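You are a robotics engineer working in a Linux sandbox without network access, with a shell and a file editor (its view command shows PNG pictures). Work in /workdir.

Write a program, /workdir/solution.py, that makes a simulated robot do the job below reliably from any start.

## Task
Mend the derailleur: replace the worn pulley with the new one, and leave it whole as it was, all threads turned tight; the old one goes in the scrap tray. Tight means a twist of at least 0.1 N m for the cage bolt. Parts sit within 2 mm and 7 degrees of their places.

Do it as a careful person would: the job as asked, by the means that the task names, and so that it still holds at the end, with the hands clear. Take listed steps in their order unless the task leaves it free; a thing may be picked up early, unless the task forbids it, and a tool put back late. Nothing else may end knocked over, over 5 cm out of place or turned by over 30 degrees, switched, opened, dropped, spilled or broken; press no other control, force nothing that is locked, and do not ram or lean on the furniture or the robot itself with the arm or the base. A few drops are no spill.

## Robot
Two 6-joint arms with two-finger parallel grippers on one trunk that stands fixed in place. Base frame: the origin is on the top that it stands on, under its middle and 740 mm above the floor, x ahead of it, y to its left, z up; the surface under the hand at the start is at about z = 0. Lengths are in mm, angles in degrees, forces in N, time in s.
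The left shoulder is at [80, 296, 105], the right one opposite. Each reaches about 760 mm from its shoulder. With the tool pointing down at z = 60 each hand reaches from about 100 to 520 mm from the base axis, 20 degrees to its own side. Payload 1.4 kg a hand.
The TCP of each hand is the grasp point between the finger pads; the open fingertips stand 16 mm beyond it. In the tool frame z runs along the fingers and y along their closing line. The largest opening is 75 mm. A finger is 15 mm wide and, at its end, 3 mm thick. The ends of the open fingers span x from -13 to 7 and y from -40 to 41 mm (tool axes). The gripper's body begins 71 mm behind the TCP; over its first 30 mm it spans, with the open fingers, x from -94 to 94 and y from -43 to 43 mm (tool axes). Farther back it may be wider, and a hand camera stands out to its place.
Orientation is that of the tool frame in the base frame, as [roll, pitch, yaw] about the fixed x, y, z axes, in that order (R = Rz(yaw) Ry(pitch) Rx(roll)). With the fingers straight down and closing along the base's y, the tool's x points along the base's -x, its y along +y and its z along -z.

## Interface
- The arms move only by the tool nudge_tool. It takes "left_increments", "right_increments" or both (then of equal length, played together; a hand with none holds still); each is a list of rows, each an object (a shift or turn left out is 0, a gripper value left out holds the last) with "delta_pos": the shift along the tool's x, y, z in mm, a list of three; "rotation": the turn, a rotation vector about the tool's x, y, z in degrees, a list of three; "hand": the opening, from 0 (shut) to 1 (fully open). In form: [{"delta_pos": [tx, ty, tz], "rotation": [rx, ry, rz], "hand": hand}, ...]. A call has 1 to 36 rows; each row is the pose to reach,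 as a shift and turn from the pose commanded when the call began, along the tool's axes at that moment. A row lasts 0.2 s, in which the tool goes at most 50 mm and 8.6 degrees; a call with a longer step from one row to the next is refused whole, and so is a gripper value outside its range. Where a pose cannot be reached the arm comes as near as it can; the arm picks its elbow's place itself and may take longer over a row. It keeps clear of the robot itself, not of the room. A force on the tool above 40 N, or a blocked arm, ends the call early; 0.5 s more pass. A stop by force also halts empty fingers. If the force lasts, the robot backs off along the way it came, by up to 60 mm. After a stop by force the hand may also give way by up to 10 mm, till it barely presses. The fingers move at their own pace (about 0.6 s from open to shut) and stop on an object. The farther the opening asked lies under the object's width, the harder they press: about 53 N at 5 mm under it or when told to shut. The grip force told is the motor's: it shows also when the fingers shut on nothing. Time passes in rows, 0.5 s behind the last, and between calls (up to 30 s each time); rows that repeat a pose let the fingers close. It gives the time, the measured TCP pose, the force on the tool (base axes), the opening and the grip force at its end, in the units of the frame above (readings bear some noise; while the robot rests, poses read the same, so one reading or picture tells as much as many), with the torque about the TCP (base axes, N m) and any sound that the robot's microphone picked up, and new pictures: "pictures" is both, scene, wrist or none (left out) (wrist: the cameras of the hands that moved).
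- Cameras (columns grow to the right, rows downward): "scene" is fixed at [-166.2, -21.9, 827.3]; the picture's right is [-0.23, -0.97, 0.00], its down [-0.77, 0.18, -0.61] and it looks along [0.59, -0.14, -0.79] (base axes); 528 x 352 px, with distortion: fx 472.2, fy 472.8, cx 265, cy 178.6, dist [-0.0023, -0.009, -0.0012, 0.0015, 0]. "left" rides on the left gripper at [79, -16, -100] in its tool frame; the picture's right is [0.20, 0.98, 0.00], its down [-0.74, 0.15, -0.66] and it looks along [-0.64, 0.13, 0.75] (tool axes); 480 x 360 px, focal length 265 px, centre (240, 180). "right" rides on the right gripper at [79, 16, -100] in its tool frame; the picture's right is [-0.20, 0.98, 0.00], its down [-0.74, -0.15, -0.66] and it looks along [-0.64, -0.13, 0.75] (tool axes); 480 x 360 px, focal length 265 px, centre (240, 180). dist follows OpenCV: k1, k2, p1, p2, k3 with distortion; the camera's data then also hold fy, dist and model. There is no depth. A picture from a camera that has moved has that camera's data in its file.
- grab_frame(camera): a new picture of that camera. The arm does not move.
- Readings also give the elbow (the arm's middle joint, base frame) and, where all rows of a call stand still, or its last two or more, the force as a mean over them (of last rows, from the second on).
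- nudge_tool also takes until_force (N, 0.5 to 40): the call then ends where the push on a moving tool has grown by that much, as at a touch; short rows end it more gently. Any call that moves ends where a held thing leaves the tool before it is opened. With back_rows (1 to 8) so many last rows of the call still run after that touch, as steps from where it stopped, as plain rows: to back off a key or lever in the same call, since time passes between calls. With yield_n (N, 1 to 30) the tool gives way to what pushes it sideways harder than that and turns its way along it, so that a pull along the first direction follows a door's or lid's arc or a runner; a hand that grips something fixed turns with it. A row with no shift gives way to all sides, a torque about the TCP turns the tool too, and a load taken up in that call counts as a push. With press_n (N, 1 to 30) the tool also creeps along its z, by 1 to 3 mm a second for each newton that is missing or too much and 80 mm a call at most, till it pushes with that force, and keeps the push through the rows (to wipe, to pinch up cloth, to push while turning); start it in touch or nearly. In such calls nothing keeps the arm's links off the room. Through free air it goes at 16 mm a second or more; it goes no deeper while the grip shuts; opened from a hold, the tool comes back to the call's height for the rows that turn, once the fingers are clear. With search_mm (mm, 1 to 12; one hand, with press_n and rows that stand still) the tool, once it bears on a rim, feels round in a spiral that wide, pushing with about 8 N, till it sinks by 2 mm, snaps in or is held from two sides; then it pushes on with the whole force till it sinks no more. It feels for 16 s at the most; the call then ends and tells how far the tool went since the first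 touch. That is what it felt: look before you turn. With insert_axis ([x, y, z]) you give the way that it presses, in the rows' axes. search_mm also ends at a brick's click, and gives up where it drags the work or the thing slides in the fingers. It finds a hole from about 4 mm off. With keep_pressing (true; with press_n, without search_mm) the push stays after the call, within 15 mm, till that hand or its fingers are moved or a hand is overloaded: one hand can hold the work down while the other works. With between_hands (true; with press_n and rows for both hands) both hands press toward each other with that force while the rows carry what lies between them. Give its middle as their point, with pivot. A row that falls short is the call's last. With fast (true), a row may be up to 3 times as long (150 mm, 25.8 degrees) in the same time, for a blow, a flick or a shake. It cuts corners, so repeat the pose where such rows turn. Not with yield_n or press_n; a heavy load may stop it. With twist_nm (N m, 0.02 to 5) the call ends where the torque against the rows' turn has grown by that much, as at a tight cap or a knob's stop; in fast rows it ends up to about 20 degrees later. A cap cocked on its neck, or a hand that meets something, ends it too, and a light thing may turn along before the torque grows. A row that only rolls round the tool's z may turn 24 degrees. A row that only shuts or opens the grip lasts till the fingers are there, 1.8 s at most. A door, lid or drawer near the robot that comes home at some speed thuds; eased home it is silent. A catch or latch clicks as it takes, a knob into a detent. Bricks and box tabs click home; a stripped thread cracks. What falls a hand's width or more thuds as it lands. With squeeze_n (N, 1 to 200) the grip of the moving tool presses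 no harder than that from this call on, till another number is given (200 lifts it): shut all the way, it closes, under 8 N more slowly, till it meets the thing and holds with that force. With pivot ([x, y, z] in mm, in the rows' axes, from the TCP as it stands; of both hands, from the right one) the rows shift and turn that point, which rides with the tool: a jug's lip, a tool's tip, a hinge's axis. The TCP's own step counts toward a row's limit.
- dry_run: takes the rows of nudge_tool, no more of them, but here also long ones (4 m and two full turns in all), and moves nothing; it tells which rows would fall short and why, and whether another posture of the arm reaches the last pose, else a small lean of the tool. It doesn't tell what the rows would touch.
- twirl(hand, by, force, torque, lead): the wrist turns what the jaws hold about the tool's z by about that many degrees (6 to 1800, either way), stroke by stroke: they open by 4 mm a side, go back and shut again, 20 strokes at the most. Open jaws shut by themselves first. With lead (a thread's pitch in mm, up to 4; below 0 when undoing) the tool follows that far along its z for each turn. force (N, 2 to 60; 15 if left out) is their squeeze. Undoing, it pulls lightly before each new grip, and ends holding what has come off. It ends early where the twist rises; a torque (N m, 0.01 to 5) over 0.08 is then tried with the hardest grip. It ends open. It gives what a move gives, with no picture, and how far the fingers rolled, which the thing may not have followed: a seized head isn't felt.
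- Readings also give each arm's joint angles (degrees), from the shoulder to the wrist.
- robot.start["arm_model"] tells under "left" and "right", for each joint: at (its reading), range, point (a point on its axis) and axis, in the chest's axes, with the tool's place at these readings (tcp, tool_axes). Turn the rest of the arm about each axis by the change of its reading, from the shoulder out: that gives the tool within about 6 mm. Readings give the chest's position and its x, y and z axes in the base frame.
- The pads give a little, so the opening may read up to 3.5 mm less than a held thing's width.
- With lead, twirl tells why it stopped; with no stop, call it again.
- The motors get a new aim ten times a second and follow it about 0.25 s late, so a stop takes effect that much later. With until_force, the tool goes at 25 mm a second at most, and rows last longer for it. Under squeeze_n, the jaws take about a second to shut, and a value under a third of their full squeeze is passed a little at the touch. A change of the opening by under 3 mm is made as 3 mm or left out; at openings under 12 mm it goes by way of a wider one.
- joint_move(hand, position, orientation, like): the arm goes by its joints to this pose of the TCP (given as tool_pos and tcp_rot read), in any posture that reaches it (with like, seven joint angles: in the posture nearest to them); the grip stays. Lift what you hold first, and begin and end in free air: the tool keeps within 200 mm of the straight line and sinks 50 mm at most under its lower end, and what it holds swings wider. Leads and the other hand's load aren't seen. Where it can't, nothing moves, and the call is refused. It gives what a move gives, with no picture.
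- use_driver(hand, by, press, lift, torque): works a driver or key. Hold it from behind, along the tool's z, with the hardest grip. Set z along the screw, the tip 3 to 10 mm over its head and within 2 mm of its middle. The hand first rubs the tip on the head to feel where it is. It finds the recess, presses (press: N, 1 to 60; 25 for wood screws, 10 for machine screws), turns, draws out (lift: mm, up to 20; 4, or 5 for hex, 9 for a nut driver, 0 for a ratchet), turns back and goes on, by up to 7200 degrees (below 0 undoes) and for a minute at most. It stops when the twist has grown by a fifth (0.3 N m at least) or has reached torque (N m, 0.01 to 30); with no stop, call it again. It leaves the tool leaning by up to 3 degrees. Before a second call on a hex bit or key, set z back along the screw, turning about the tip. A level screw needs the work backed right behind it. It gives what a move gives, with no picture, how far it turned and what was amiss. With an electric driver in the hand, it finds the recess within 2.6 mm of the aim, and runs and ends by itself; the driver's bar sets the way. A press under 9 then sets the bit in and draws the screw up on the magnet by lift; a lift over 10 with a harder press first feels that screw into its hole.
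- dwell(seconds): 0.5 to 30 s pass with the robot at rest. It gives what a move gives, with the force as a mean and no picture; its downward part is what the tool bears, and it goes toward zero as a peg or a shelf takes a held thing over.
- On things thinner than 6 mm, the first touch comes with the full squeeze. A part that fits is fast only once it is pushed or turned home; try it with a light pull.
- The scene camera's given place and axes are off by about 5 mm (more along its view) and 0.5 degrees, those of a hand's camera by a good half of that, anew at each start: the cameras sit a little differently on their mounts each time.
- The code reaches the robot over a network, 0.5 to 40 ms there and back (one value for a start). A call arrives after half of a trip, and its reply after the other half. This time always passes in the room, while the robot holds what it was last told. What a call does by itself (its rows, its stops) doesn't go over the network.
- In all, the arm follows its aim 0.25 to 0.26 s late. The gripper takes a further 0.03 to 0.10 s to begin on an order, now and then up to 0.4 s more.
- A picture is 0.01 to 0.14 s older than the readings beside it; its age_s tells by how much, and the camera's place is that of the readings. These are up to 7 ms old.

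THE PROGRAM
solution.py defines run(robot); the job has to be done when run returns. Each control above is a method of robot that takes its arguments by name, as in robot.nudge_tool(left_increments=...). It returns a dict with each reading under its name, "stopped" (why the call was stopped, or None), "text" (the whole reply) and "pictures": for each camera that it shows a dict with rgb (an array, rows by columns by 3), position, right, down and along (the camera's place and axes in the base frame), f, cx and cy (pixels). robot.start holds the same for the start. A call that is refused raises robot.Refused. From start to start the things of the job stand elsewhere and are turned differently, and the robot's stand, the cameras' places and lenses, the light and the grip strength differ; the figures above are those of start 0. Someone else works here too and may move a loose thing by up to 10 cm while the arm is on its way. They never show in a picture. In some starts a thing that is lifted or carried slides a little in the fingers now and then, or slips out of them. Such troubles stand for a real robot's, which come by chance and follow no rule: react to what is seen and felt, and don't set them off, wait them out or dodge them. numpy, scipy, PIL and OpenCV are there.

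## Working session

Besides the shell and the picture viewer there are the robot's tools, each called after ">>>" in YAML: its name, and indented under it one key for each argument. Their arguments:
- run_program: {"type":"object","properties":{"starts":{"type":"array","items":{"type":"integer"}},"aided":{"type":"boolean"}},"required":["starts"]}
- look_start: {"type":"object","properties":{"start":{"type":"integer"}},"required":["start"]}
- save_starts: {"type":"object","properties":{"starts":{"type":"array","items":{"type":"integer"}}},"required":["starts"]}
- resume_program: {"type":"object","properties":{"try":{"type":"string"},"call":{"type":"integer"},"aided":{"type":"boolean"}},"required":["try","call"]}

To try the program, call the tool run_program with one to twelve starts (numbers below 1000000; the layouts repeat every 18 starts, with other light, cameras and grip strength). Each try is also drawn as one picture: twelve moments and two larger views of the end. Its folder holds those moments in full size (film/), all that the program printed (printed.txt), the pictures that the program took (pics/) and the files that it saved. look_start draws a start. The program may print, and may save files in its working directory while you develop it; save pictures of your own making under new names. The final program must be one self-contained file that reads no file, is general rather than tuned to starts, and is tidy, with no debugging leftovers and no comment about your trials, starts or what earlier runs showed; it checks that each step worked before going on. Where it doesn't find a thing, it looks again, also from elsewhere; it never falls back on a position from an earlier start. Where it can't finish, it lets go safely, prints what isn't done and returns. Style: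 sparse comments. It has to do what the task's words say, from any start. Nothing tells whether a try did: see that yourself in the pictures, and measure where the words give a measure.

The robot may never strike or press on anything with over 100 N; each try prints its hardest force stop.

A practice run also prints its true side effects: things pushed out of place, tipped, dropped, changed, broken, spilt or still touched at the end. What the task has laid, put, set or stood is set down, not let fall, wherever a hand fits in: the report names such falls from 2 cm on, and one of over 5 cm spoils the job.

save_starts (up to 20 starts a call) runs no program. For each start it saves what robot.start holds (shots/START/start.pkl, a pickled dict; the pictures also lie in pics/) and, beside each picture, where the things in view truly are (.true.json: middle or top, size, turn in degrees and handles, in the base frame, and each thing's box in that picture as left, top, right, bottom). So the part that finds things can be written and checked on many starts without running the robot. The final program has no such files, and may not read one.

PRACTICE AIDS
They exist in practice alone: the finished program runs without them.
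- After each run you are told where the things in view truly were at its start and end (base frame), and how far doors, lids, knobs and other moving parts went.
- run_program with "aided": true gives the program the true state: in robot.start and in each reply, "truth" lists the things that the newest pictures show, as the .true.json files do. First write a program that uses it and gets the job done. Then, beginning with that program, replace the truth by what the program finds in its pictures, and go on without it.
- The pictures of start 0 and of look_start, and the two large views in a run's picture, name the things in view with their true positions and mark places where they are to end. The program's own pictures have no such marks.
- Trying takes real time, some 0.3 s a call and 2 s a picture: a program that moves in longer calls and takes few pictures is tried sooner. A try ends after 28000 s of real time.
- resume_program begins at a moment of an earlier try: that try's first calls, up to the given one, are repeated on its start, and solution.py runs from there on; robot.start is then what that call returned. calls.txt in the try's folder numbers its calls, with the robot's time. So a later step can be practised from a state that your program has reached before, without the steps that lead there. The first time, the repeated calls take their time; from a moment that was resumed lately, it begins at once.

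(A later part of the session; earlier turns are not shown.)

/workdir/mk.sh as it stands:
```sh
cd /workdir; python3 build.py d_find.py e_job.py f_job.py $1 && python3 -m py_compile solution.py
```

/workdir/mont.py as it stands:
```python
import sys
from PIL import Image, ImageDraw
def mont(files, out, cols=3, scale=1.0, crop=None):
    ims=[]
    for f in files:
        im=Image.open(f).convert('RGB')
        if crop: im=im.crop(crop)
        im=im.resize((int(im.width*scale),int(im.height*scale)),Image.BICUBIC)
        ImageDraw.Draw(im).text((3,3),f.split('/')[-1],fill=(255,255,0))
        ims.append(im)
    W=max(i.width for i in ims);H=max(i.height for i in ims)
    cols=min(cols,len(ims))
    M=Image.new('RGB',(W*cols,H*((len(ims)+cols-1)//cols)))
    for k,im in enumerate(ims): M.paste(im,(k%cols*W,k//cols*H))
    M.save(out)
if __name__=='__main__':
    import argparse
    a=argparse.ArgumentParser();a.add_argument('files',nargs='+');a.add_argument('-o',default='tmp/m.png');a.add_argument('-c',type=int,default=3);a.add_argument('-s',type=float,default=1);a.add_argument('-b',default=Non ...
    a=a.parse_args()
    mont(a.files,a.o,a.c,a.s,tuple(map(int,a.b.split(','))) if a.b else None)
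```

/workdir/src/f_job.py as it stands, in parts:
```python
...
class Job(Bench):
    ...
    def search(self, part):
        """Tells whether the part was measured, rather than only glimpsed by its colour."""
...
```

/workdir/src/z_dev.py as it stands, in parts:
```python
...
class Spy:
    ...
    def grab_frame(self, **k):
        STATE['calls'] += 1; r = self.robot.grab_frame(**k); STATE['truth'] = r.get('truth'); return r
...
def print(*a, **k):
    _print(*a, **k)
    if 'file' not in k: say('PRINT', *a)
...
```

View /workdir/tmp/m.png

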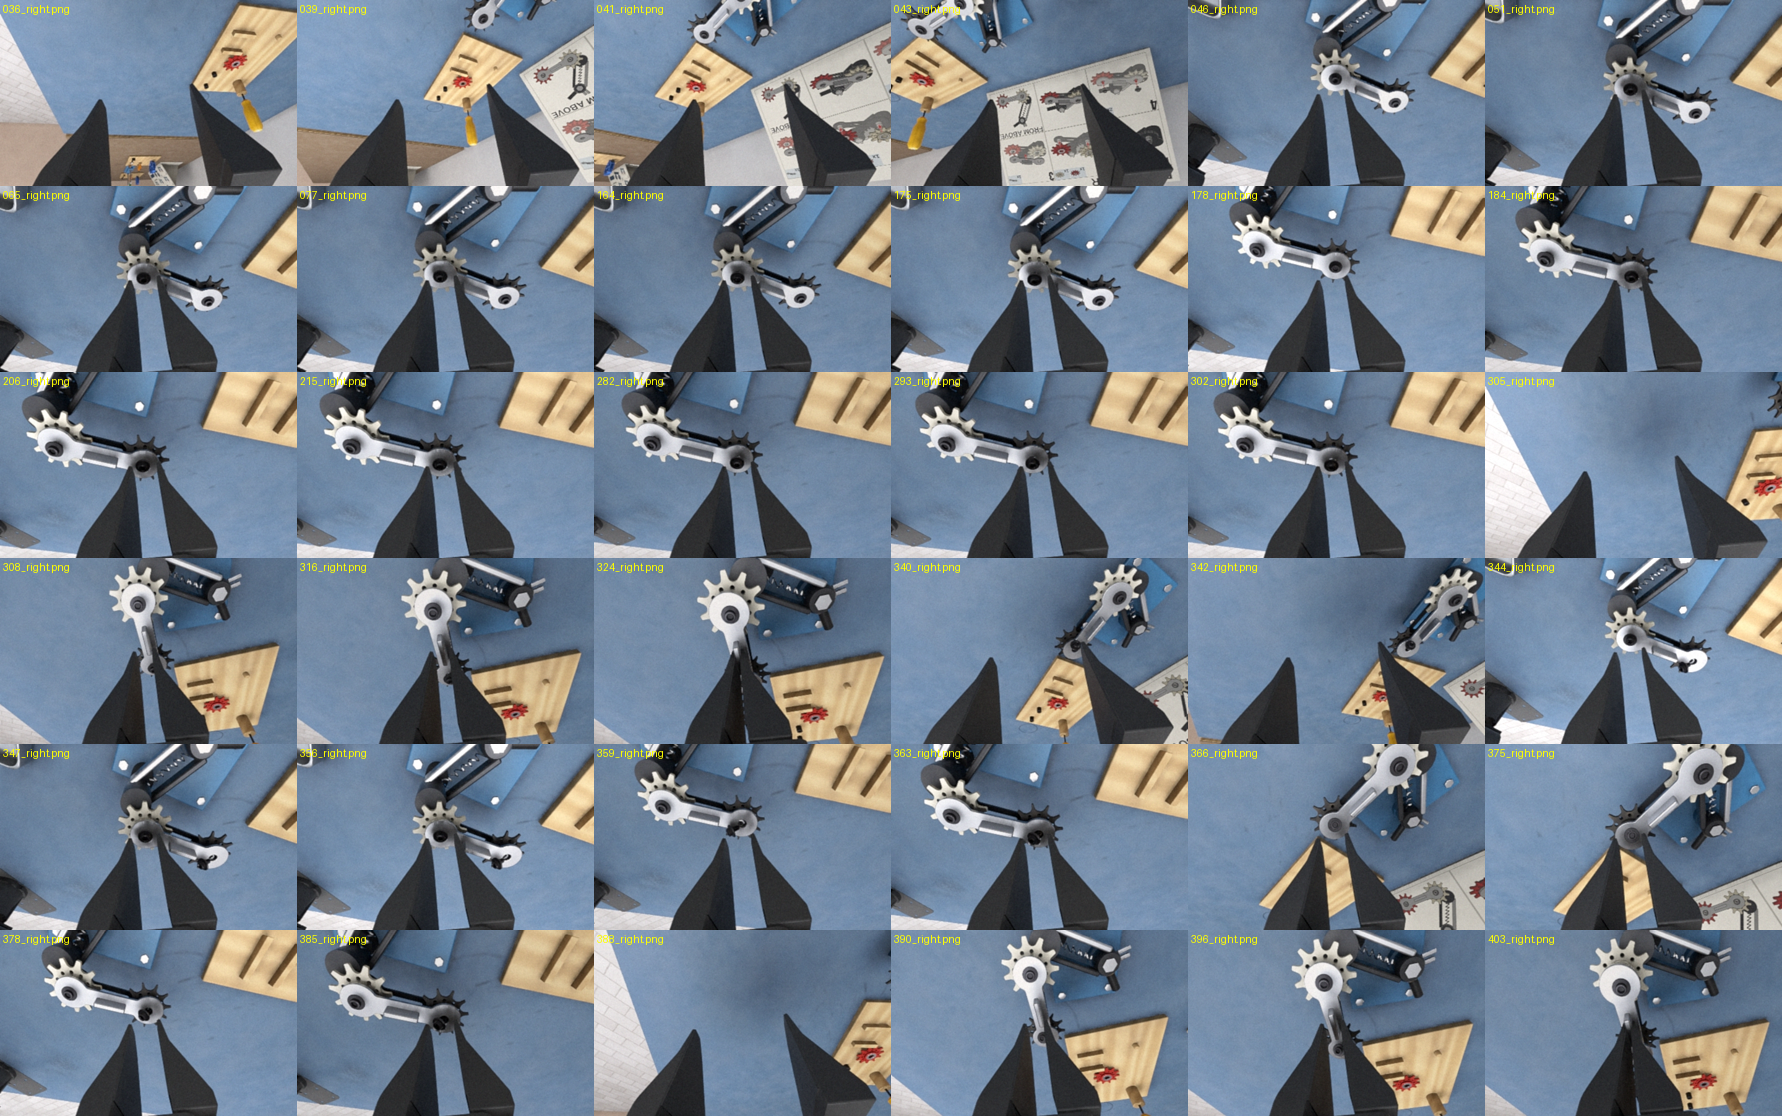

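```bash
cd /workdir; cat src/z_dev.py; cat > solution.py <<'E'
def run(robot):
    print(robot.start['text'][:900])
    r = robot.grab_frame(camera='right')
    for t in r.get('truth', []):
        print(t)
E
python3 mont.py runs/062_start105/pics/{293,302,316,324,344,359}_right.png -c 3 -s 2.2 -b 80,0,340,230 -o tmp/m.png
```

```text
# ---- development wrapper
import pickle, sys, types, io, traceback, time as _time
np.set_printoptions(suppress=True, precision=2, linewidth=200)
CONFIG = {}
exec(open('/workdir/config.py').read(), CONFIG)
_mod = sys.modules['sol'] = types.ModuleType('sol')
for _c in (Pose, Edges, Grid, Table, Chain, Arm, Job, Bench, Picture, Pulley, Plate):
    _c.__module__ = 'sol'; setattr(_mod, _c.__name__, _c)
Table.red.__module__ = Table.dark.__module__ = 'sol'
LOG = open('trace.txt', 'w'); PICS = []; STATE = dict(calls=0, job=None, truth=None)
def say(*a): print(*a, file=LOG, flush=True)
def where():
    j = STATE['job']; p = j.arm.pose if j.frame is None else j.frame.inverse() @ j.arm.pose
    yaw = heading(-p.R[:, 0]); return np.r_[p.p, turn_vector(p.R @ down(yaw).T)[:2], yaw].round(1)
class Spy:
    def __init__(self, robot): self.robot = robot; self.start = robot.start; self.Refused = robot.Refused
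    def nudge_tool(self, **k):
        STATE['calls'] += 1; return self.robot.nudge_tool(**k)
    def dwell(self, **k):
        STATE['calls'] += 1; return self.robot.dwell(**k)
    def grab_frame(self, **k):
        STATE['calls'] += 1; r = self.robot.grab_frame(**k); STATE['truth'] = r.get('truth'); return r
def callers(): return '<'.join(f.name for f in traceback.extract_stack()[-3:-10:-1] if not f.name.startswith(('_', '<', 'run', 'attempt', 'go', 'exec')) or f.name == 'run_in')
_play = Arm.play
def _play2(self, aims, widths=None, touching=False, **o):
    try: _play(self, aims, widths, touching, **o)
    finally: _tell(self, aims)
def _tell(self, aims):
    r = self.reply
    extra = [l for l in r['text'].split('\n') if l.strip() and not l.strip().startswith(("left_", "right_", "chest", "time_s", "right joints", "stopped", "left joints", "stops so far"))]
    say(STATE['calls'], f"{r['time_s']:.0f}s", callers(), len(aims), where(), 'F', r['right_contact_force'], 'Mz', r['right_wrist_torque'][2], 'w', r['right_width'], 'g', r['right_finger_force'], r['stopped'] or '', extra or '')
Arm.play = _play2
_picture = Arm.picture
def _picture2(self):
    p = _picture(self); PICS.append(dict(call=STATE['calls'], pic=p, who=callers(), truth=STATE['truth'])); j = STATE['job']
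    say(STATE['calls'], 'picture', len(PICS) - 1, callers())
    for t in STATE['truth'] or []:
        if 'centre' in t and any(n in t['name'] for n in ('pulley', 'bolt', 'plate')):
            key = (t['name'], tuple(t['centre']), t['yaw'], t['tilt'])
            if key not in STATE.setdefault('told', set()):
                STATE['told'].add(key); g = STATE.get('guide')
                if t['name'] == 'guide pulley' and g is None: STATE['guide'] = g = Pose([*t['centre'][:2], 0], spin(-45))
                say('      truth', t['name'], g.inverse()(t['centre']).round(1) if g else t['centre'], t['yaw'], t['tilt'])
    return p
Arm.picture = _picture2
_init = Fit.__init__
def _init2(self, *a, **k): _init(self, *a, **k); STATE.setdefault('fits', []).append(self)
Fit.__init__ = _init2
def watch(owner, name, tell):
    f = owner[name] if isinstance(owner, dict) else getattr(owner, name)
    def _g(*a, **k):
        STATE['fits'] = []; r = f(*a, **k); fits = STATE['fits']; best = max(fits, key=lambda f: f.count()) if fits else None
        say('     ', name, *(('n', best.count(), round(best.share(), 2)) if best else ()), *tell(r, best, *a)); return r
    owner.__setitem__(name, _g) if isinstance(owner, dict) else setattr(owner, name, _g)
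def told(p):
    if p is None: return ('None',)
    d = STATE['job'].frame.inverse() @ p; return d.p.round(1), 'axis', np.degrees(np.arcsin(d.R[:2, 2])).round(1), 'yaw', round(heading(d.R[:, 0]), 1)
watch(Bench, 'look', lambda r, f, *a: ('corr', f.x.round(1), 'at', where()))
watch(Job, 'gauge', lambda r, f, j, p, x, e: ('expected', round(e, 2), 'now', round(j.heights[x], 2)))
watch(globals(), 'fit_part', lambda r, f, *a: (a[1].name[0], *(told(r) if len(a) < 8 or r is None else ('in hand', r.p.round(1), 'axis', np.degrees(np.arcsin(r.R[:2, 2])).round(1), round(heading(r.R[:, 0]), 1)))))
watch(Bench, 'plan', lambda r, f, *a: told(r and r[-1] @ Pose(R=down(0))))
watch(Bench, 'free_spot', lambda r, f, *a: told(r))
watch(Table, 'tray', lambda r, f, *a: told(r))
watch(Table, 'leaflet', lambda r, f, *a: told(r))
watch(Table, 'spots', lambda r, f, *a: [told(p)[0] for p in r])
_print = print
def print(*a, **k):
    _print(*a, **k)
    if 'file' not in k: say('PRINT', *a)
def run(robot):
    spy = Spy(robot); first = 0
    if CONFIG.get('states') and robot.start['time_s'] > 0.5:
        options = [pickle.load(open('/workdir/runs/' + s, 'rb')) for s in CONFIG['states']]
        first, STATE['calls'], STATE['guide'], job = min(options, key=lambda o: abs(o[3].arm.reply['time_s'] - robot.start['time_s']) + np.abs(np.subtract(o[3].arm.reply['right_tool_pos'], robot.start['right_tool_pos'])).sum()); job.arm.robot = spy
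    else: job = Job(spy)
    STATE['job'] = job; steps = job.steps(); t0 = _time.time()
    try:
        for k, (name, step) in enumerate(steps):
            if k < first or k in CONFIG.get('skip', ()): continue
            if k > CONFIG.get('last', 99): break
            job.arm.robot = None; keep = job.arm.reply; job.arm.reply = {a: b for a, b in keep.items() if a not in ('pictures', 'truth')}
            pickle.dump((k, STATE['calls'], STATE.get('guide'), job), open(f'step{k}.pkl', 'wb')); job.arm.robot = spy
            say('=====', k, name, 'after call', STATE['calls'], round(_time.time() - t0))
            if not job.attempt(lambda: CONFIG.get('instead', {}).get(k, lambda job, g: step())(job, globals())): raise Trouble('gave up')
        print('ran through')
    except Exception as e:
        print('FAILED in', name, 'call', STATE['calls'], repr(e)[:200]); say(traceback.format_exc())
    try: job.attempt(job.withdraw)
    finally:
        say('=====', 'end', STATE['calls'], round(_time.time() - t0))
        pickle.dump(dict(frame=job.frame and (job.frame.p, job.frame.R), mount=(job.arm.mount.p, job.arm.mount.R), pics=[dict(call=e['call'], who=e['who'], truth=e['truth'], rgb=e['pic'].rgb, cam=(e['pic'].camera.p, e['pic'].camera.R), width=e['pic'].width) for e in PICS]), open('pics.pkl', 'wb'))
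```

View /workdir/tmp/m.png

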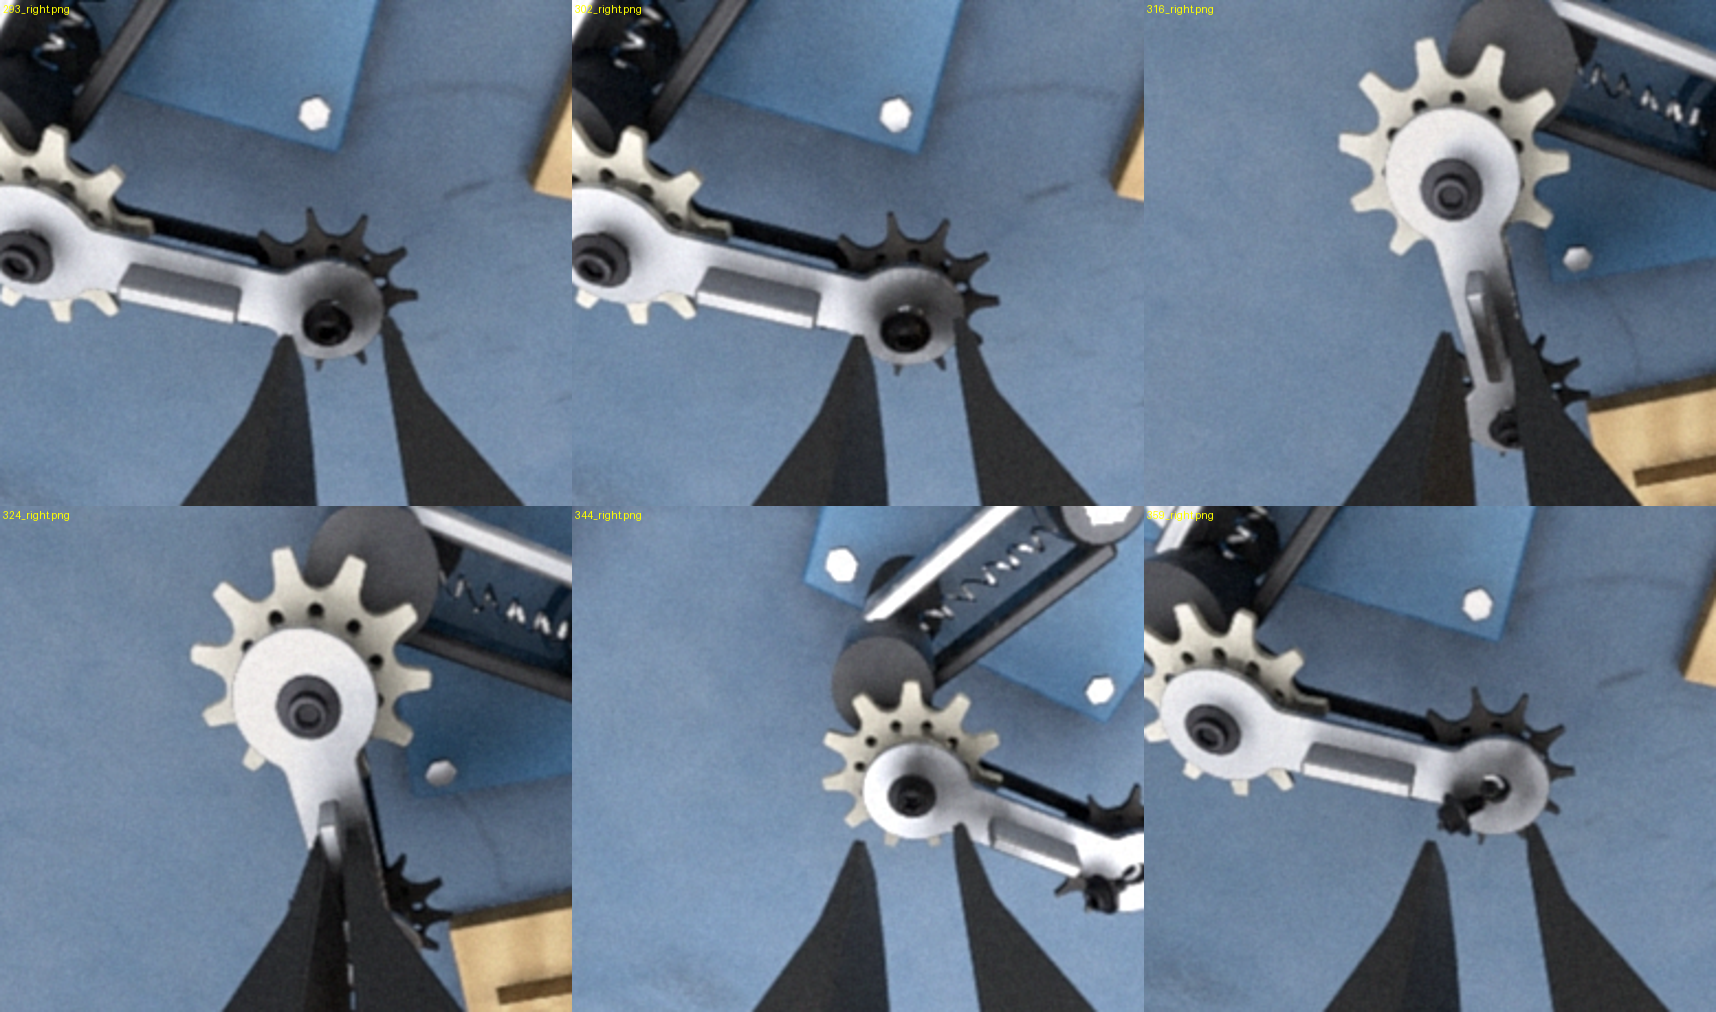

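>>> resume_program:
  try: "062_start105"
  call: 309
  aided: true

```text
start 105: the program ran to its end; ended at 374 s after 1 calls; force stops 2, the hardest at 44 N; side effects: none; picture: runs/063_start105/film.png
truly, at the start (base frame, mm): guide pulley middle [377.0, -238.0, 67.0], turned -45.0 degrees; new pulley middle [618.0, -342.0, 17.0], turned 154.0 degrees; cage plate middle [402.0, -263.0, 80.0], turned -45.0 degrees; cage bolt middle [376.0, -238.0, 75.0], turned -45.0 degrees; cage bolt middle [427.0, -288.0, 75.0], turned -45.0 degrees; worn pulley middle [427.0, -289.0, 67.0], turned -45.0 degrees; scrap tray top [260.0, -65.0, 4.0], turned -45.0 degrees; derailleur parts board middle [629.0, -331.0, 26.0], turned -41.0 degrees; scrap tray middle [260.0, -65.0, 13.0], turned -45.0 degrees; hex driver middle [709.0, -347.0, 84.0], turned -41.0 degrees; derailleur leaflet middle [600.0, 29.0, 133.0], turned -52.0 degrees
truly, at the end (base frame, mm): guide pulley middle [376.0, -238.0, 67.0], turned -46.0 degrees; cage plate middle [403.0, -264.0, 83.0], turned -44.0 degrees; cage bolt middle [376.0, -238.0, 79.0], turned 52.0 degrees; cage bolt middle [420.0, -288.0, 84.0], turned -112.0 degrees; worn pulley middle [427.0, -289.0, 67.0], turned -45.0 degrees; scrap tray top [260.0, -65.0, 4.0], turned -45.0 degrees; scrap tray middle [260.0, -65.0, 13.0], turned -45.0 degrees; derailleur parts board middle [629.0, -331.0, 26.0], turned -41.0 degrees; derailleur leaflet middle [600.0, 29.0, 133.0], turned -52.0 degrees; hex driver middle [709.0, -347.0, 84.0], turned -41.0 degrees
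taken
{'name': 'guide pulley', 'centre': [376.0, -238.0, 67.0], 'size': [49.0, 50.0, 11.0], 'yaw': -46.0, 'tilt': 0, 'foot_top_z': [62.0, 73.0]}
{'name': 'new pulley', 'centre': [618.0, -342.0, 17.0], 'size': [49.0, 50.0, 11.0], 'yaw': 154.0, 'tilt': 0, 'foot_top_z': [12.0, 23.0]}
{'name': 'cage plate', 'centre': [403.0, -264.0, 83.0], 'size': [103.0, 31.0, 14.0], 'yaw': -44.0, 'tilt': 0, 'foot_top_z': [76.0, 90.0]}
{'name': 'cage bolt', 'centre': [376.0, -238.0, 79.0], 'size': [14.0, 14.0, 13.0], 'yaw': 52.0, 'tilt': 0, 'foot_top_z': [73.0, 86.0]}
{'name': 'cage bolt', 'centre': [420.0, -288.0, 84.0], 'size': [14.0, 14.0, 13.0], 'yaw': -112.0, 'tilt': 58, 'foot_top_z': [73.0, 94.0]}
{'name': 'worn pulley', 'centre': [427.0, -289.0, 67.0], 'size': [49.0, 50.0, 11.0], 'yaw': -45.0, 'tilt': 0, 'foot_top_z': [62.0, 73.0]}
{'name': 'scrap tray', 'top': [260.0, -65.0, 4.0], 'size': [144.0, 104.0], 'yaw': -45.0}
{'name': 'scrap tray', 'centre': [260.0, -65.0, 13.0], 'size': [150.0, 110.0, 25.0], 'yaw': -45.0, 'tilt': 0, 'foot_top_z': [0.0, 25.0]}
{'name': 'derailleur parts board', 'centre': [629.0, -331.0, 26.0], 'size': [230.0, 160.0, 52.0], 'yaw': -41.0, 'tilt': 0, 'foot_top_z': [0.0, 52.0]}
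{'name': 'derailleur leaflet', 'centre': [600.0, 29.0, 133.0], 'size': [420.0, 193.0, 265.0], 'yaw': -52.0, 'tilt': 0, 'foot_top_z': [0.0, 265.0]}
{'name': 'hex driver', 'centre': [709.0, -347.0, 84.0], 'size': [27.0, 23.0, 143.0], 'yaw': -41.0, 'tilt': 0, 'foot_top_z': [12.0, 155.0]}
```

```bash
cd /workdir; sed -n 225,290p runs/062_start105/calls.txt | tr '\n' ';'; cat > solution.py <<'E'
def run(robot):
    print({k: v for k, v in robot.start.items() if k.startswith('right') and 'joint' not in k})
    r = robot.grab_frame(camera='right')
    for t in r.get('truth', []):
        if 'cage' in t['name']: print(t)
E
```

```text
225 277.9 s nudge_tool;226 279.3 s nudge_tool;227 280.0 s nudge_tool;228 283.1 s nudge_tool;229 283.1 s grab_frame;230 283.9 s nudge_tool;231 284.6 s nudge_tool;232 285.4 s nudge_tool;233 286.9 s nudge_tool;234 287.6 s nudge_tool;235 290.8 s nudge_tool;236 291.9 s nudge_tool;237 292.6 s nudge_tool;238 295.8 s nudge_tool;239 295.8 s grab_frame;240 296.6 s nudge_tool;241 298.1 s nudge_tool;242 298.8 s nudge_tool;243 302.0 s nudge_tool;244 303.3 s nudge_tool;245 304.1 s nudge_tool;246 307.2 s nudge_tool;247 307.2 s grab_frame;248 308.0 s nudge_tool;249 308.7 s nudge_tool;250 309.5 s nudge_tool;251 311.1 s nudge_tool;252 311.8 s nudge_tool;253 314.9 s nudge_tool;254 316.3 s nudge_tool;255 317.0 s nudge_tool;256 320.3 s nudge_tool;257 320.4 s grab_frame;258 321.1 s nudge_tool;259 321.9 s nudge_tool;260 323.4 s nudge_tool;261 324.1 s nudge_tool;262 326.9 s nudge_tool;263 328.2 s nudge_tool;264 328.9 s nudge_tool;265 331.7 s nudge_tool;266 331.7 s grab_frame;267 332.7 s nudge_tool;268 335.4 s nudge_tool;269 335.4 s grab_frame;270 337.8 s nudge_tool;271 337.8 s grab_frame;272 338.7 s nudge_tool;273 339.4 s nudge_tool;274 340.1 s nudge_tool;275 340.9 s nudge_tool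;276 341.6 s nudge_tool;277 342.3 s nudge_tool;278 343.1 s nudge_tool;279 343.1 s grab_frame;280 343.9 s nudge_tool;281 344.6 s nudge_tool;282 345.3 s nudge_tool;283 346.9 s nudge_tool;284 347.6 s nudge_tool;285 348.9 s nudge_tool;286 351.8 s nudge_tool;287 351.9 s grab_frame;288 352.9 s nudge_tool;289 353.8 s nudge_tool;290 355.6 s nudge_tool;
```

>>> resume_program:
  try: "062_start105"
  call: 279
  aided: true

```text
start 105: the program ran to its end; ended at 343 s after 1 calls; force stops 0; side effects: none; picture: runs/064_start105/film.png
truly, at the start (base frame, mm): guide pulley middle [377.0, -238.0, 67.0], turned -45.0 degrees; new pulley middle [618.0, -342.0, 17.0], turned 154.0 degrees; cage plate middle [402.0, -263.0, 80.0], turned -45.0 degrees; cage bolt middle [376.0, -238.0, 75.0], turned -45.0 degrees; cage bolt middle [427.0, -288.0, 75.0], turned -45.0 degrees; worn pulley middle [427.0, -289.0, 67.0], turned -45.0 degrees; scrap tray top [260.0, -65.0, 4.0], turned -45.0 degrees; derailleur parts board middle [629.0, -331.0, 26.0], turned -41.0 degrees; scrap tray middle [260.0, -65.0, 13.0], turned -45.0 degrees; hex driver middle [709.0, -347.0, 84.0], turned -41.0 degrees; derailleur leaflet middle [600.0, 29.0, 133.0], turned -52.0 degrees
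truly, at the end (base frame, mm): guide pulley middle [377.0, -238.0, 67.0], turned -45.0 degrees; new pulley middle [618.0, -342.0, 17.0], turned 154.0 degrees; cage plate middle [402.0, -263.0, 80.0], turned -45.0 degrees; cage bolt middle [376.0, -238.0, 79.0], turned 55.0 degrees; cage bolt middle [427.0, -288.0, 79.0], turned -119.0 degrees; worn pulley middle [427.0, -289.0, 67.0], turned -45.0 degrees; scrap tray top [260.0, -65.0, 4.0], turned -45.0 degrees; derailleur parts board middle [629.0, -331.0, 26.0], turned -41.0 degrees; scrap tray middle [260.0, -65.0, 13.0], turned -45.0 degrees; hex driver middle [709.0, -347.0, 84.0], turned -41.0 degrees; derailleur leaflet middle [600.0, 29.0, 133.0], turned -52.0 degrees
{'right_tool_pos': [404.1, -263.9, 103.5], 'right_tcp_rot': [-177.3, -0.7, 130.3], 'right_contact_force': [0.5, -0.5, -0.3], 'right_wrist_torque': [0.0, 0.04, 0.03], 'right_width': 13.8, 'right_finger_force': 0.1, 'right_elbow': [191.0, -298.0, 345.0]}
{'name': 'cage plate', 'centre': [402.0, -263.0, 80.0], 'size': [103.0, 31.0, 14.0], 'yaw': -45.0, 'tilt': 0, 'foot_top_z': [73.0, 87.0]}
{'name': 'cage bolt', 'centre': [376.0, -238.0, 79.0], 'size': [14.0, 14.0, 13.0], 'yaw': 55.0, 'tilt': 0, 'foot_top_z': [73.0, 86.0]}
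{'name': 'cage bolt', 'centre': [427.0, -288.0, 79.0], 'size': [14.0, 14.0, 13.0], 'yaw': -119.0, 'tilt': 0, 'foot_top_z': [73.0, 86.0]}
```

>>> resume_program:
  try: "062_start105"
  call: 286
  aided: true

```text
start 105: the program ran to its end; ended at 352 s after 1 calls; force stops 0; side effects: mech plate is still touched; picture: runs/065_start105/film.png
truly, at the start (base frame, mm): guide pulley middle [377.0, -238.0, 67.0], turned -45.0 degrees; new pulley middle [618.0, -342.0, 17.0], turned 154.0 degrees; cage plate middle [402.0, -263.0, 80.0], turned -45.0 degrees; cage bolt middle [376.0, -238.0, 75.0], turned -45.0 degrees; cage bolt middle [427.0, -288.0, 75.0], turned -45.0 degrees; worn pulley middle [427.0, -289.0, 67.0], turned -45.0 degrees; scrap tray top [260.0, -65.0, 4.0], turned -45.0 degrees; derailleur parts board middle [629.0, -331.0, 26.0], turned -41.0 degrees; scrap tray middle [260.0, -65.0, 13.0], turned -45.0 degrees; hex driver middle [709.0, -347.0, 84.0], turned -41.0 degrees; derailleur leaflet middle [600.0, 29.0, 133.0], turned -52.0 degrees
truly, at the end (base frame, mm): guide pulley middle [376.0, -238.0, 67.0], turned -46.0 degrees; new pulley middle [618.0, -342.0, 17.0], turned 154.0 degrees; cage plate middle [401.0, -263.0, 86.0], turned -45.0 degrees; cage bolt middle [376.0, -238.0, 79.0], turned 55.0 degrees; worn pulley middle [427.0, -289.0, 67.0], turned -45.0 degrees; scrap tray top [260.0, -65.0, 4.0], turned -45.0 degrees; derailleur parts board middle [629.0, -331.0, 26.0], turned -41.0 degrees; scrap tray middle [260.0, -65.0, 13.0], turned -45.0 degrees; hex driver middle [709.0, -347.0, 84.0], turned -41.0 degrees; derailleur leaflet middle [600.0, 29.0, 133.0], turned -52.0 degrees
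{'right_tool_pos': [402.7, -264.5, 97.6], 'right_tcp_rot': [-176.3, -0.9, 130.1], 'right_contact_force': [-2.1, 1.0, -9.3], 'right_wrist_torque': [-0.14, -0.15, 0.01], 'right_width': 4.1, 'right_finger_force': 43.8, 'right_elbow': [192.9, -298.0, 344.0]}
{'name': 'cage plate', 'centre': [401.0, -263.0, 86.0], 'size': [103.0, 31.0, 14.0], 'yaw': -45.0, 'tilt': 2, 'foot_top_z': [77.0, 94.0]}
{'name': 'cage bolt', 'centre': [376.0, -238.0, 79.0], 'size': [14.0, 14.0, 13.0], 'yaw': 55.0, 'tilt': 0, 'foot_top_z': [73.0, 86.0]}
```

```bash
cd /workdir; grep -h "shift<grip_and_lift<lift_plate" runs/*/trace.txt | grep -E " 1[12] \[" | python3 -c "
import sys,re,numpy as np
R=[]
for l in sys.stdin:
    m=re.search(r'\[(.*?)\] F \[(.*?)\]',l); p=[float(x) for x in m[1].split()]; f=[float(x) for x in m[2].split(',')]
    R.append((p[2]-76,f[2]))
R=np.array(sorted(R)); print(len(R)); print(R[:12].round(1).tolist()); print(R[-5:].round(1).tolist()); print(np.sort(R[:,1])[:12])
"; grep -l "still held" runs/*/trace.txt runs/*/printed.txt; echo 'last=3' > config.py; sh mk.sh z_dev.py
```

```text
82
[[12.7, -1.4], [14.9, -1.2], [15.4, -0.1], [15.6, -0.3], [15.7, -0.5], [15.7, -0.4], [15.7, 0.2], [15.9, -2.2], [15.9, -0.9], [15.9, -0.3], [15.9, 0.4], [16.0, -0.7]]
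[[19.1, -0.6], [19.3, -0.3], [19.4, -0.6], [19.6, -0.4], [20.8, 0.4]]
[-2.2 -2.2 -2.1 -2.1 -2.1 -2.  -1.7 -1.7 -1.5 -1.5 -1.4 -1.4]
```

>>> run_program:
  starts: [105]
  aided: true

```text
start 105: the program ran to its end; ended at 366 s after 290 calls; force stops 0; side effects: none; picture: runs/066_start105/film.png
truly, at the start (base frame, mm): guide pulley middle [377.0, -238.0, 67.0], turned -45.0 degrees; new pulley middle [618.0, -342.0, 17.0], turned 154.0 degrees; cage plate middle [402.0, -263.0, 80.0], turned -45.0 degrees; cage bolt middle [376.0, -238.0, 75.0], turned -45.0 degrees; cage bolt middle [427.0, -288.0, 75.0], turned -45.0 degrees; worn pulley middle [427.0, -289.0, 67.0], turned -45.0 degrees; scrap tray top [260.0, -65.0, 4.0], turned -45.0 degrees; derailleur parts board middle [629.0, -331.0, 26.0], turned -41.0 degrees; scrap tray middle [260.0, -65.0, 13.0], turned -45.0 degrees; hex driver middle [709.0, -347.0, 84.0], turned -41.0 degrees; derailleur leaflet middle [600.0, 29.0, 133.0], turned -52.0 degrees
truly, at the end (base frame, mm): guide pulley middle [377.0, -238.0, 67.0], turned -45.0 degrees; new pulley middle [618.0, -342.0, 17.0], turned 154.0 degrees; cage plate middle [318.0, -447.0, 7.0], turned -30.0 degrees; cage bolt middle [287.0, -429.0, 7.0], turned -108.0 degrees; cage bolt middle [350.0, -464.0, 7.0], turned -143.0 degrees; worn pulley middle [427.0, -289.0, 67.0], turned -45.0 degrees; scrap tray top [260.0, -65.0, 4.0], turned -45.0 degrees; scrap tray middle [260.0, -65.0, 13.0], turned -45.0 degrees; derailleur leaflet middle [600.0, 29.0, 133.0], turned -52.0 degrees; derailleur parts board middle [629.0, -331.0, 26.0], turned -41.0 degrees
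ran through
```

```bash
cd /workdir; sed -n "/===== 1 /,/===== 3 /p" runs/066_start105/trace.txt | grep -E "=====|screw_to|gauge|truth cage bolt|fingers<grip" | sed 's/  */ /g' | cut -c1-150
```

```text
===== 1 undoing the first cage bolt after call 38 43
 gauge n 24 1.0 expected 0.0 now -0.02
46 43s fingers<grip_head<undo 3 [ 0.2 -0.3 78. 0.2 -0.2 -54.9] F [0.0, -0.5, 3.1] Mz 0.03 w 7.1 g 38.4 
47 44s fingers<grip_head<undo 3 [ -0.7 -1. 76.8 -0.1 -0. -54.9] F [0.7, -1.7, 0.0] Mz -0.02 w 16.2 g 0.0 
48 46s fingers<grip_head<undo 3 [ -0.1 0.3 78. 0.4 -0.1 -54.8] F [0.5, -0.3, -0.5] Mz -0.02 w 7.0 g 51.1 
50 53s roll<screw_to<undo 30 [ 1. -0. 78.8 0. 0.2 176.8] F [0.0, -0.6, 1.1] Mz -0.04 w 6.1 g 51.2 
 truth cage bolt [-0.7 -0.7 75. ] 162.0 0
 gauge n 24 1.0 expected 0.5 now 0.52
56 61s fingers<grip_flange<undo 3 [ 0.3 0.2 76.9 0.1 -0.1 -54.8] F [-0.7, 0.5, -0.6] Mz 0.0 w 12.1 g 26.6 
58 64s roll<screw_to<undo 13 [ 0.6 0.3 77.2 0.4 0.3 176.8] F [-0.5, -0.3, 1.4] Mz -0.01 w 12.1 g 26.5 
 truth cage bolt [-0.7 -0.7 76. ] 26.0 0
 gauge n 23 0.96 expected 1.03 now 1.16
65 73s fingers<grip_flange<undo 3 [ -0.2 0.2 76.7 0.1 -0. -54.8] F [1.3, 0.2, 1.0] Mz -0.02 w 12.2 g 28.6 
67 77s roll<screw_to<undo 13 [ -0.2 0.2 77.2 0.4 0.7 176.7] F [-0.5, 1.1, 2.8] Mz -0.04 w 12.2 g 28.2 
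 truth cage bolt [-0.7 -0.7 76. ] -101.0 0
 gauge n 23 0.96 expected 1.67 now 1.83
73 84s fingers<grip_flange<undo 3 [ 0.2 0.1 76.7 0.3 -0. -55. ] F [0.8, 0.4, -0.3] Mz -0.02 w 12.2 g 28.5 
75 88s roll<screw_to<undo 13 [ -0.2 0.8 77.3 0.6 0.3 176.9] F [-0.1, 0.0, 2.2] Mz -0.06 w 12.2 g 28.2 
 truth cage bolt [-0.7 -0.7 77. ] 130.0 0
 gauge n 21 0.88 expected 2.35 now 2.35
81 96s fingers<grip_flange<undo 3 [ 0.2 -0.3 76.7 -0.1 -0.1 -54.8] F [1.7, 0.6, -0.6] Mz 0.04 w 12.2 g 29.1 
83 100s roll<screw_to<undo 13 [ -0.3 0.3 77.2 0.7 0.5 177.1] F [0.1, 0.5, 2.4] Mz 0.01 w 12.1 g 28.6 
 truth cage bolt [-0.7 -0.7 77. ] -2.0 0
 gauge n 24 1.0 expected 2.87 now 2.88
90 108s fingers<grip_flange<undo 3 [ 0. 0.4 77.5 0.3 0.1 -54.9] F [-0.2, 0.3, 0.1] Mz -0.03 w 12.2 g 28.6 
92 112s roll<screw_to<undo 13 [ 0.7 0.3 78.1 0.3 0.2 176.7] F [0.4, 0.8, 1.7] Mz 0.01 w 12.1 g 28.5 
 truth cage bolt [-0.7 -0.7 78. ] -128.0 0
 gauge n 22 0.92 expected 3.4 now 3.35
98 119s fingers<grip_flange<undo 3 [ -0.5 0.6 76.8 -0.1 -0. -55. ] F [0.8, -0.2, -0.1] Mz 0.03 w 12.2 g 28.6 
100 123s roll<screw_to<undo 13 [ 0.5 0.3 77.4 0.3 0.4 176.8] F [-0.1, 0.5, 2.1] Mz -0.03 w 12.2 g 28.1 
 truth cage bolt [-0.7 -0.7 78. ] 103.0 0
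 gauge n 22 0.92 expected 3.86 now 3.89
107 131s fingers<grip_flange<undo 3 [ 0.2 -0.2 78.9 -0. -0. -54.5] F [-0.8, 0.1, 0.0] Mz -0.03 w 12.2 g 29.5 
109 135s roll<screw_to<undo 13 [ 0.4 -0.1 79.7 0.6 0.3 176.3] F [1.1, 0.1, 2.9] Mz -0.03 w 12.1 g 28.2 
 truth cage bolt [-0.7 -0.7 79. ] -31.0 0
 gauge n 22 0.92 expected 4.4 now 4.45
117 144s fingers<grip_flange<undo 3 [ -0.2 -0. 79.7 -0.1 0.1 -54.9] F [-0.6, 0.9, 0.3] Mz 0.02 w 12.2 g 26.4 
119 148s roll<screw_to<undo 13 [ -0.8 0.7 79.9 0.4 0.4 177.1] F [1.0, 0.3, 1.4] Mz -0.03 w 12.2 g 26.7 
 truth cage bolt [-0.7 -0.7 79. ] -157.0 0
 gauge n 21 0.88 expected 4.97 now 4.93
125 156s fingers<grip_flange<undo 3 [ -0.3 0.5 81.2 0.2 -0.1 -55.2] F [0.5, -0.1, 0.5] Mz -0.02 w 12.1 g 29.2 
127 160s roll<screw_to<undo 13 [ 0.3 0.8 81.2 0.4 0.4 177.2] F [-0.3, -0.6, 3.0] Mz -0.02 w 12.1 g 29.2 
 truth cage bolt [-1.4 0. 79. ] 87.0 0
 gauge n 21 0.88 expected 5.45 now 4.77
135 168s fingers<grip_flange<undo 3 [ -0.6 0.1 81.3 0.1 0.4 -55. ] F [-0.2, 1.0, 0.4] Mz 0.0 w 12.2 g 28.2 
137 172s roll<screw_to<undo 9 [ -0.9 0.1 80.1 0.6 0.5 102.6] F [0.6, 0.4, 3.1] Mz -0.02 w 12.2 g 28.9 
 truth cage bolt [-0.7 -0.7 79. ] -123.0 0
 gauge n 24 1.0 expected 5.12 now 5.15
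===== 2 undoing the second cage bolt after call 141 260
 gauge n 24 1.0 expected 0.0 now 0.05
157 188s fingers<grip_head<undo 3 [ 72.1 0.5 78.6 0.1 0.1 -63. ] F [-0.1, 0.6, 0.9] Mz 0.01 w 7.3 g 14.6 
158 190s fingers<grip_head<undo 3 [ 71.9 0.2 78.6 0.1 0.1 -63. ] F [-0.6, 0.9, -0.1] Mz -0.01 w 16.3 g 0.2 
161 193s fingers<grip_head<undo 3 [ 72.1 0.3 78.5 0.2 0. -42.9] F [1.0, -0.3, 0.9] Mz 0.02 w 7.1 g 11.9 
162 194s fingers<grip_head<undo 3 [ 72.1 0.4 78.6 0.2 -0. -42.8] F [0.3, 0.2, 0.2] Mz -0.04 w 16.2 g 0.1 
163 196s fingers<grip_head<undo 3 [ 72.1 0.4 78.6 0.2 0. -42.9] F [0.1, 1.4, 1.2] Mz 0.05 w 6.5 g 50.8 
165 202s roll<screw_to<undo 27 [ 72.7 0.5 79. 0.4 0.2 164.4] F [0.2, -0.1, 1.8] Mz -0.02 w 6.1 g 50.9 
 truth cage bolt [70.7 0. 75. ] 149.0 0
 gauge n 22 0.92 expected 0.56 now 0.65
172 211s fingers<grip_flange<undo 3 [ 72.3 -0.1 76.8 0.3 0. -62.7] F [-0.3, -0.7, -0.2] Mz 0.03 w 12.1 g 29.2 
174 215s roll<screw_to<undo 13 [ 73.1 -0.3 77. 0.7 0. 164.8] F [-2.7, 0.4, 0.9] Mz 0.03 w 12.1 g 29.4 
 truth cage bolt [70.7 0. 76. ] 14.0 0
 gauge n 21 0.88 expected 1.16 now 1.26
181 223s fingers<grip_flange<undo 3 [ 72. 0.5 78.6 0.3 0. -63.1] F [0.3, -0.7, 2.6] Mz -0.01 w 7.1 g 41.9 
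183 227s roll<screw_to<undo 13 [ 74. -0.8 79.4 0.5 -0.4 165.1] F [0.1, -0.4, 3.9] Mz -0.01 w 7.1 g 41.2 
 truth cage bolt [70.7 0. 76. ] -118.0 0
 gauge n 24 1.0 expected 1.76 now 1.87
189 235s fingers<grip_flange<undo 3 [ 72.5 0.8 76.8 0.2 -0.1 -63. ] F [0.5, 0.2, 0.0] Mz 0.0 w 12.2 g 26.3 
191 239s roll<screw_to<undo 13 [ 74.4 -0.5 77.3 0.3 -0.1 164.6] F [0.4, 0.5, 0.6] Mz -0.01 w 12.1 g 26.2 
 truth cage bolt [70.7 0. 77. ] 107.0 0
 gauge n 21 0.88 expected 2.37 now 2.46
198 247s fingers<grip_flange<undo 3 [ 71.7 0.3 77.4 0.1 0.1 -62.8] F [0.7, 0.4, 0.2] Mz -0.02 w 12.2 g 28.2 
200 251s roll<screw_to<undo 13 [ 72.4 -0.1 77.8 0.6 0.2 164.6] F [0.5, 1.0, 0.8] Mz -0.01 w 12.2 g 28.6 
 truth cage bolt [70.7 0. 77. ] -25.0 0
 gauge n 20 0.83 expected 2.97 now 2.89
207 259s fingers<grip_flange<undo 3 [ 71.8 0.2 78.6 0.2 0. -62.8] F [-0.9, 0.6, 0.3] Mz -0.01 w 12.2 g 29.2 
209 263s roll<screw_to<undo 13 [ 74.2 -0.9 79.2 0.2 -0. 164.8] F [1.1, 0.6, 2.0] Mz 0.0 w 12.1 g 28.3 
 truth cage bolt [70.7 0. 78. ] -165.0 0
 gauge n 20 0.83 expected 3.39 now 3.36
215 271s fingers<grip_flange<undo 3 [ 71.8 0.9 77.7 0.3 -0. -62.8] F [0.4, -0.4, 0.8] Mz -0.02 w 12.2 g 27.9 
217 275s roll<screw_to<undo 13 [ 73.1 0.5 77.9 0.6 0.1 164.5] F [0.6, 0.1, 2.5] Mz -0.05 w 12.2 g 28.4 
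 truth cage bolt [70.7 0. 78. ] 63.0 0
 gauge n 20 0.83 expected 3.87 now 3.93
225 284s fingers<grip_flange<undo 3 [ 71.7 0.6 79.7 0.2 0. -62.8] F [0.9, 1.0, 0.2] Mz -0.02 w 12.1 g 29.3 
227 288s roll<screw_to<undo 13 [ 73. 0.2 80.1 0.2 0.1 164.7] F [0.6, 0.8, 1.0] Mz 0.0 w 12.1 g 29.4 
 truth cage bolt [70.7 0. 79. ] -76.0 0
 gauge n 24 1.0 expected 4.44 now 4.53
233 295s fingers<grip_flange<undo 3 [ 71.9 0.4 80.3 -0.1 -0.1 -62.9] F [-0.9, 0.1, -0.5] Mz -0.04 w 12.2 g 28.3 
235 299s roll<screw_to<undo 13 [ 73.7 0.4 80.4 0.5 -0.2 164.8] F [-1.7, 0.1, 0.8] Mz 0.04 w 12.1 g 26.9 
 truth cage bolt [70.7 0. 79. ] 134.0 0
 gauge n 22 0.92 expected 5.04 now 5.0
244 309s fingers<grip_flange<undo 3 [ 72.2 -0.5 79.5 0.1 0. -62.9] F [0.8, 0.8, 0.2] Mz -0.05 w 12.2 g 28.4 
246 313s roll<screw_to<undo 13 [ 71.5 0.9 80.5 0.5 0.2 164.7] F [0.1, -0.1, 0.7] Mz -0.02 w 12.2 g 28.7 
 truth cage bolt [70.7 0. 79. ] 1.0 0
 gauge n 19 0.79 expected 5.5 now 4.86
253 321s fingers<grip_flange<undo 3 [ 71.8 0.2 80.4 0.6 0.1 -62.9] F [0.3, 0.1, 0.3] Mz 0.03 w 12.1 g 29.7 
255 324s roll<screw_to<undo 11 [ 71.9 0.7 80.6 1. 0.3 136. ] F [1.0, 0.7, 4.1] Mz 0.03 w 12.1 g 29.2 
 truth cage bolt [70.7 0. 79. ] -158.0 0
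 gauge n 22 0.92 expected 5.3 now 5.02
===== 3 taking the cage plate off after call 259 380
```

```bash
cd /workdir; sed -n 38,160p runs/062_start105/calls.txt | sed 's/nudge_tool//' | tr '\n' ';'; cat > solution.py <<'E'
def run(robot):
    print({k: v for k, v in robot.start.items() if k.startswith('right') and 'elbow' not in k})
    r = robot.grab_frame(camera='right')
    for t in r.get('truth', []):
        if 'cage' in t['name']: print(t)
E
```

```text
38 31.9 s grab_frame;39 36.8 s ;40 36.8 s grab_frame;41 37.5 s ;42 38.3 s ;43 39.0 s ;44 39.7 s ;45 39.8 s grab_frame;46 40.5 s ;47 41.2 s ;48 43.0 s ;49 44.5 s ;50 45.8 s ;51 46.5 s ;52 53.3 s ;53 54.6 s ;54 55.4 s ;55 58.5 s ;56 58.5 s grab_frame;57 59.3 s ;58 60.0 s ;59 60.7 s ;60 62.5 s ;61 63.2 s ;62 66.3 s ;63 67.7 s ;64 68.4 s ;65 71.5 s ;66 71.5 s grab_frame;67 72.3 s ;68 73.8 s ;69 74.5 s ;70 77.7 s ;71 78.8 s ;72 79.5 s ;73 82.7 s ;74 82.7 s grab_frame;75 83.5 s ;76 84.2 s ;77 84.9 s ;78 85.7 s ;79 87.4 s ;80 88.1 s ;81 91.2 s ;82 92.4 s ;83 93.1 s ;84 96.3 s ;85 96.3 s grab_frame;86 97.0 s ;87 97.8 s ;88 99.5 s ;89 100.2 s ;90 103.4 s ;91 104.7 s ;92 105.4 s ;93 108.6 s ;94 108.6 s grab_frame;95 109.3 s ;96 110.1 s ;97 110.8 s ;98 111.5 s ;99 113.3 s ;100 114.0 s ;101 117.1 s ;102 118.5 s ;103 119.2 s ;104 122.3 s ;105 122.3 s grab_frame;106 123.1 s ;107 123.8 s ;108 125.4 s ;109 126.1 s ;110 129.2 s ;111 130.6 s ;112 131.3 s ;113 134.4 s ;114 134.4 s grab_frame;115 135.2 s ;116 135.9 s ;117 137.5 s ;118 138.2 s ;119 141.3 s ;120 142.5 s ;121 143.2 s ;122 146.3 s ;123 146.4 s grab_frame;124 147.1 s ;125 147.9 s ;126 149.6 s ;127 150.3 s ;128 153.4 s ;129 154.8 s ;130 155.5 s ;131 158.6 s ;132 158.7 s grab_frame;133 159.4 s ;134 160.9 s ;135 161.7 s ;136 164.8 s ;137 166.1 s ;138 166.9 s ;139 170.0 s ;140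 170.0 s grab_frame;141 170.8 s ;142 171.5 s ;143 172.2 s ;144 173.8 s ;145 174.5 s ;146 176.2 s ;147 177.5 s ;148 178.3 s ;149 180.2 s ;150 180.2 s grab_frame;151 181.2 s ;152 182.3 s ;153 182.3 s grab_frame;154 183.1 s ;155 183.8 s ;156 184.6 s ;157 185.3 s ;158 185.3 s grab_frame;159 186.6 s ;160 187.3 s ;
```

>>> resume_program:
  try: "062_start105"
  call: 56
  aided: true

```text
start 105: the program ran to its end; ended at 59 s after 1 calls; force stops 0; side effects: none; picture: runs/067_start105/film.png
truly, at the start (base frame, mm): guide pulley middle [377.0, -238.0, 67.0], turned -45.0 degrees; new pulley middle [618.0, -342.0, 17.0], turned 154.0 degrees; cage plate middle [402.0, -263.0, 80.0], turned -45.0 degrees; cage bolt middle [376.0, -238.0, 75.0], turned -45.0 degrees; cage bolt middle [427.0, -288.0, 75.0], turned -45.0 degrees; worn pulley middle [427.0, -289.0, 67.0], turned -45.0 degrees; scrap tray top [260.0, -65.0, 4.0], turned -45.0 degrees; derailleur parts board middle [629.0, -331.0, 26.0], turned -41.0 degrees; scrap tray middle [260.0, -65.0, 13.0], turned -45.0 degrees; hex driver middle [709.0, -347.0, 84.0], turned -41.0 degrees; derailleur leaflet middle [600.0, 29.0, 133.0], turned -52.0 degrees
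truly, at the end (base frame, mm): guide pulley middle [377.0, -238.0, 67.0], turned -45.0 degrees; cage plate middle [402.0, -263.0, 80.0], turned -45.0 degrees; cage bolt middle [376.0, -238.0, 75.0], turned 162.0 degrees; cage bolt middle [427.0, -288.0, 75.0], turned -45.0 degrees; worn pulley middle [427.0, -289.0, 67.0], turned -45.0 degrees; scrap tray top [260.0, -65.0, 4.0], turned -45.0 degrees; scrap tray middle [260.0, -65.0, 13.0], turned -45.0 degrees; derailleur parts board middle [629.0, -331.0, 26.0], turned -41.0 degrees; derailleur leaflet middle [600.0, 29.0, 133.0], turned -52.0 degrees; hex driver middle [709.0, -347.0, 84.0], turned -41.0 degrees
{'right_tool_pos': [382.8, -241.8, 99.5], 'right_tcp_rot': [-179.0, 2.5, 75.4], 'right_contact_force': [1.1, -0.5, 0.0], 'right_wrist_torque': [0.0, 0.05, 0.04], 'right_width': 21.1, 'right_finger_force': 0.1, 'right_joint angles': [3.9, 10.5, 0.0, 98.5, 72.7, 92.0, 108.6]}
{'name': 'cage plate', 'centre': [402.0, -263.0, 80.0], 'size': [103.0, 31.0, 14.0], 'yaw': -45.0, 'tilt': 0, 'foot_top_z': [73.0, 87.0]}
{'name': 'cage bolt', 'centre': [376.0, -238.0, 75.0], 'size': [14.0, 14.0, 13.0], 'yaw': 162.0, 'tilt': 0, 'foot_top_z': [69.0, 82.0]}
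{'name': 'cage bolt', 'centre': [427.0, -288.0, 75.0], 'size': [14.0, 14.0, 13.0], 'yaw': -45.0, 'tilt': 0, 'foot_top_z': [68.0, 81.0]}
```

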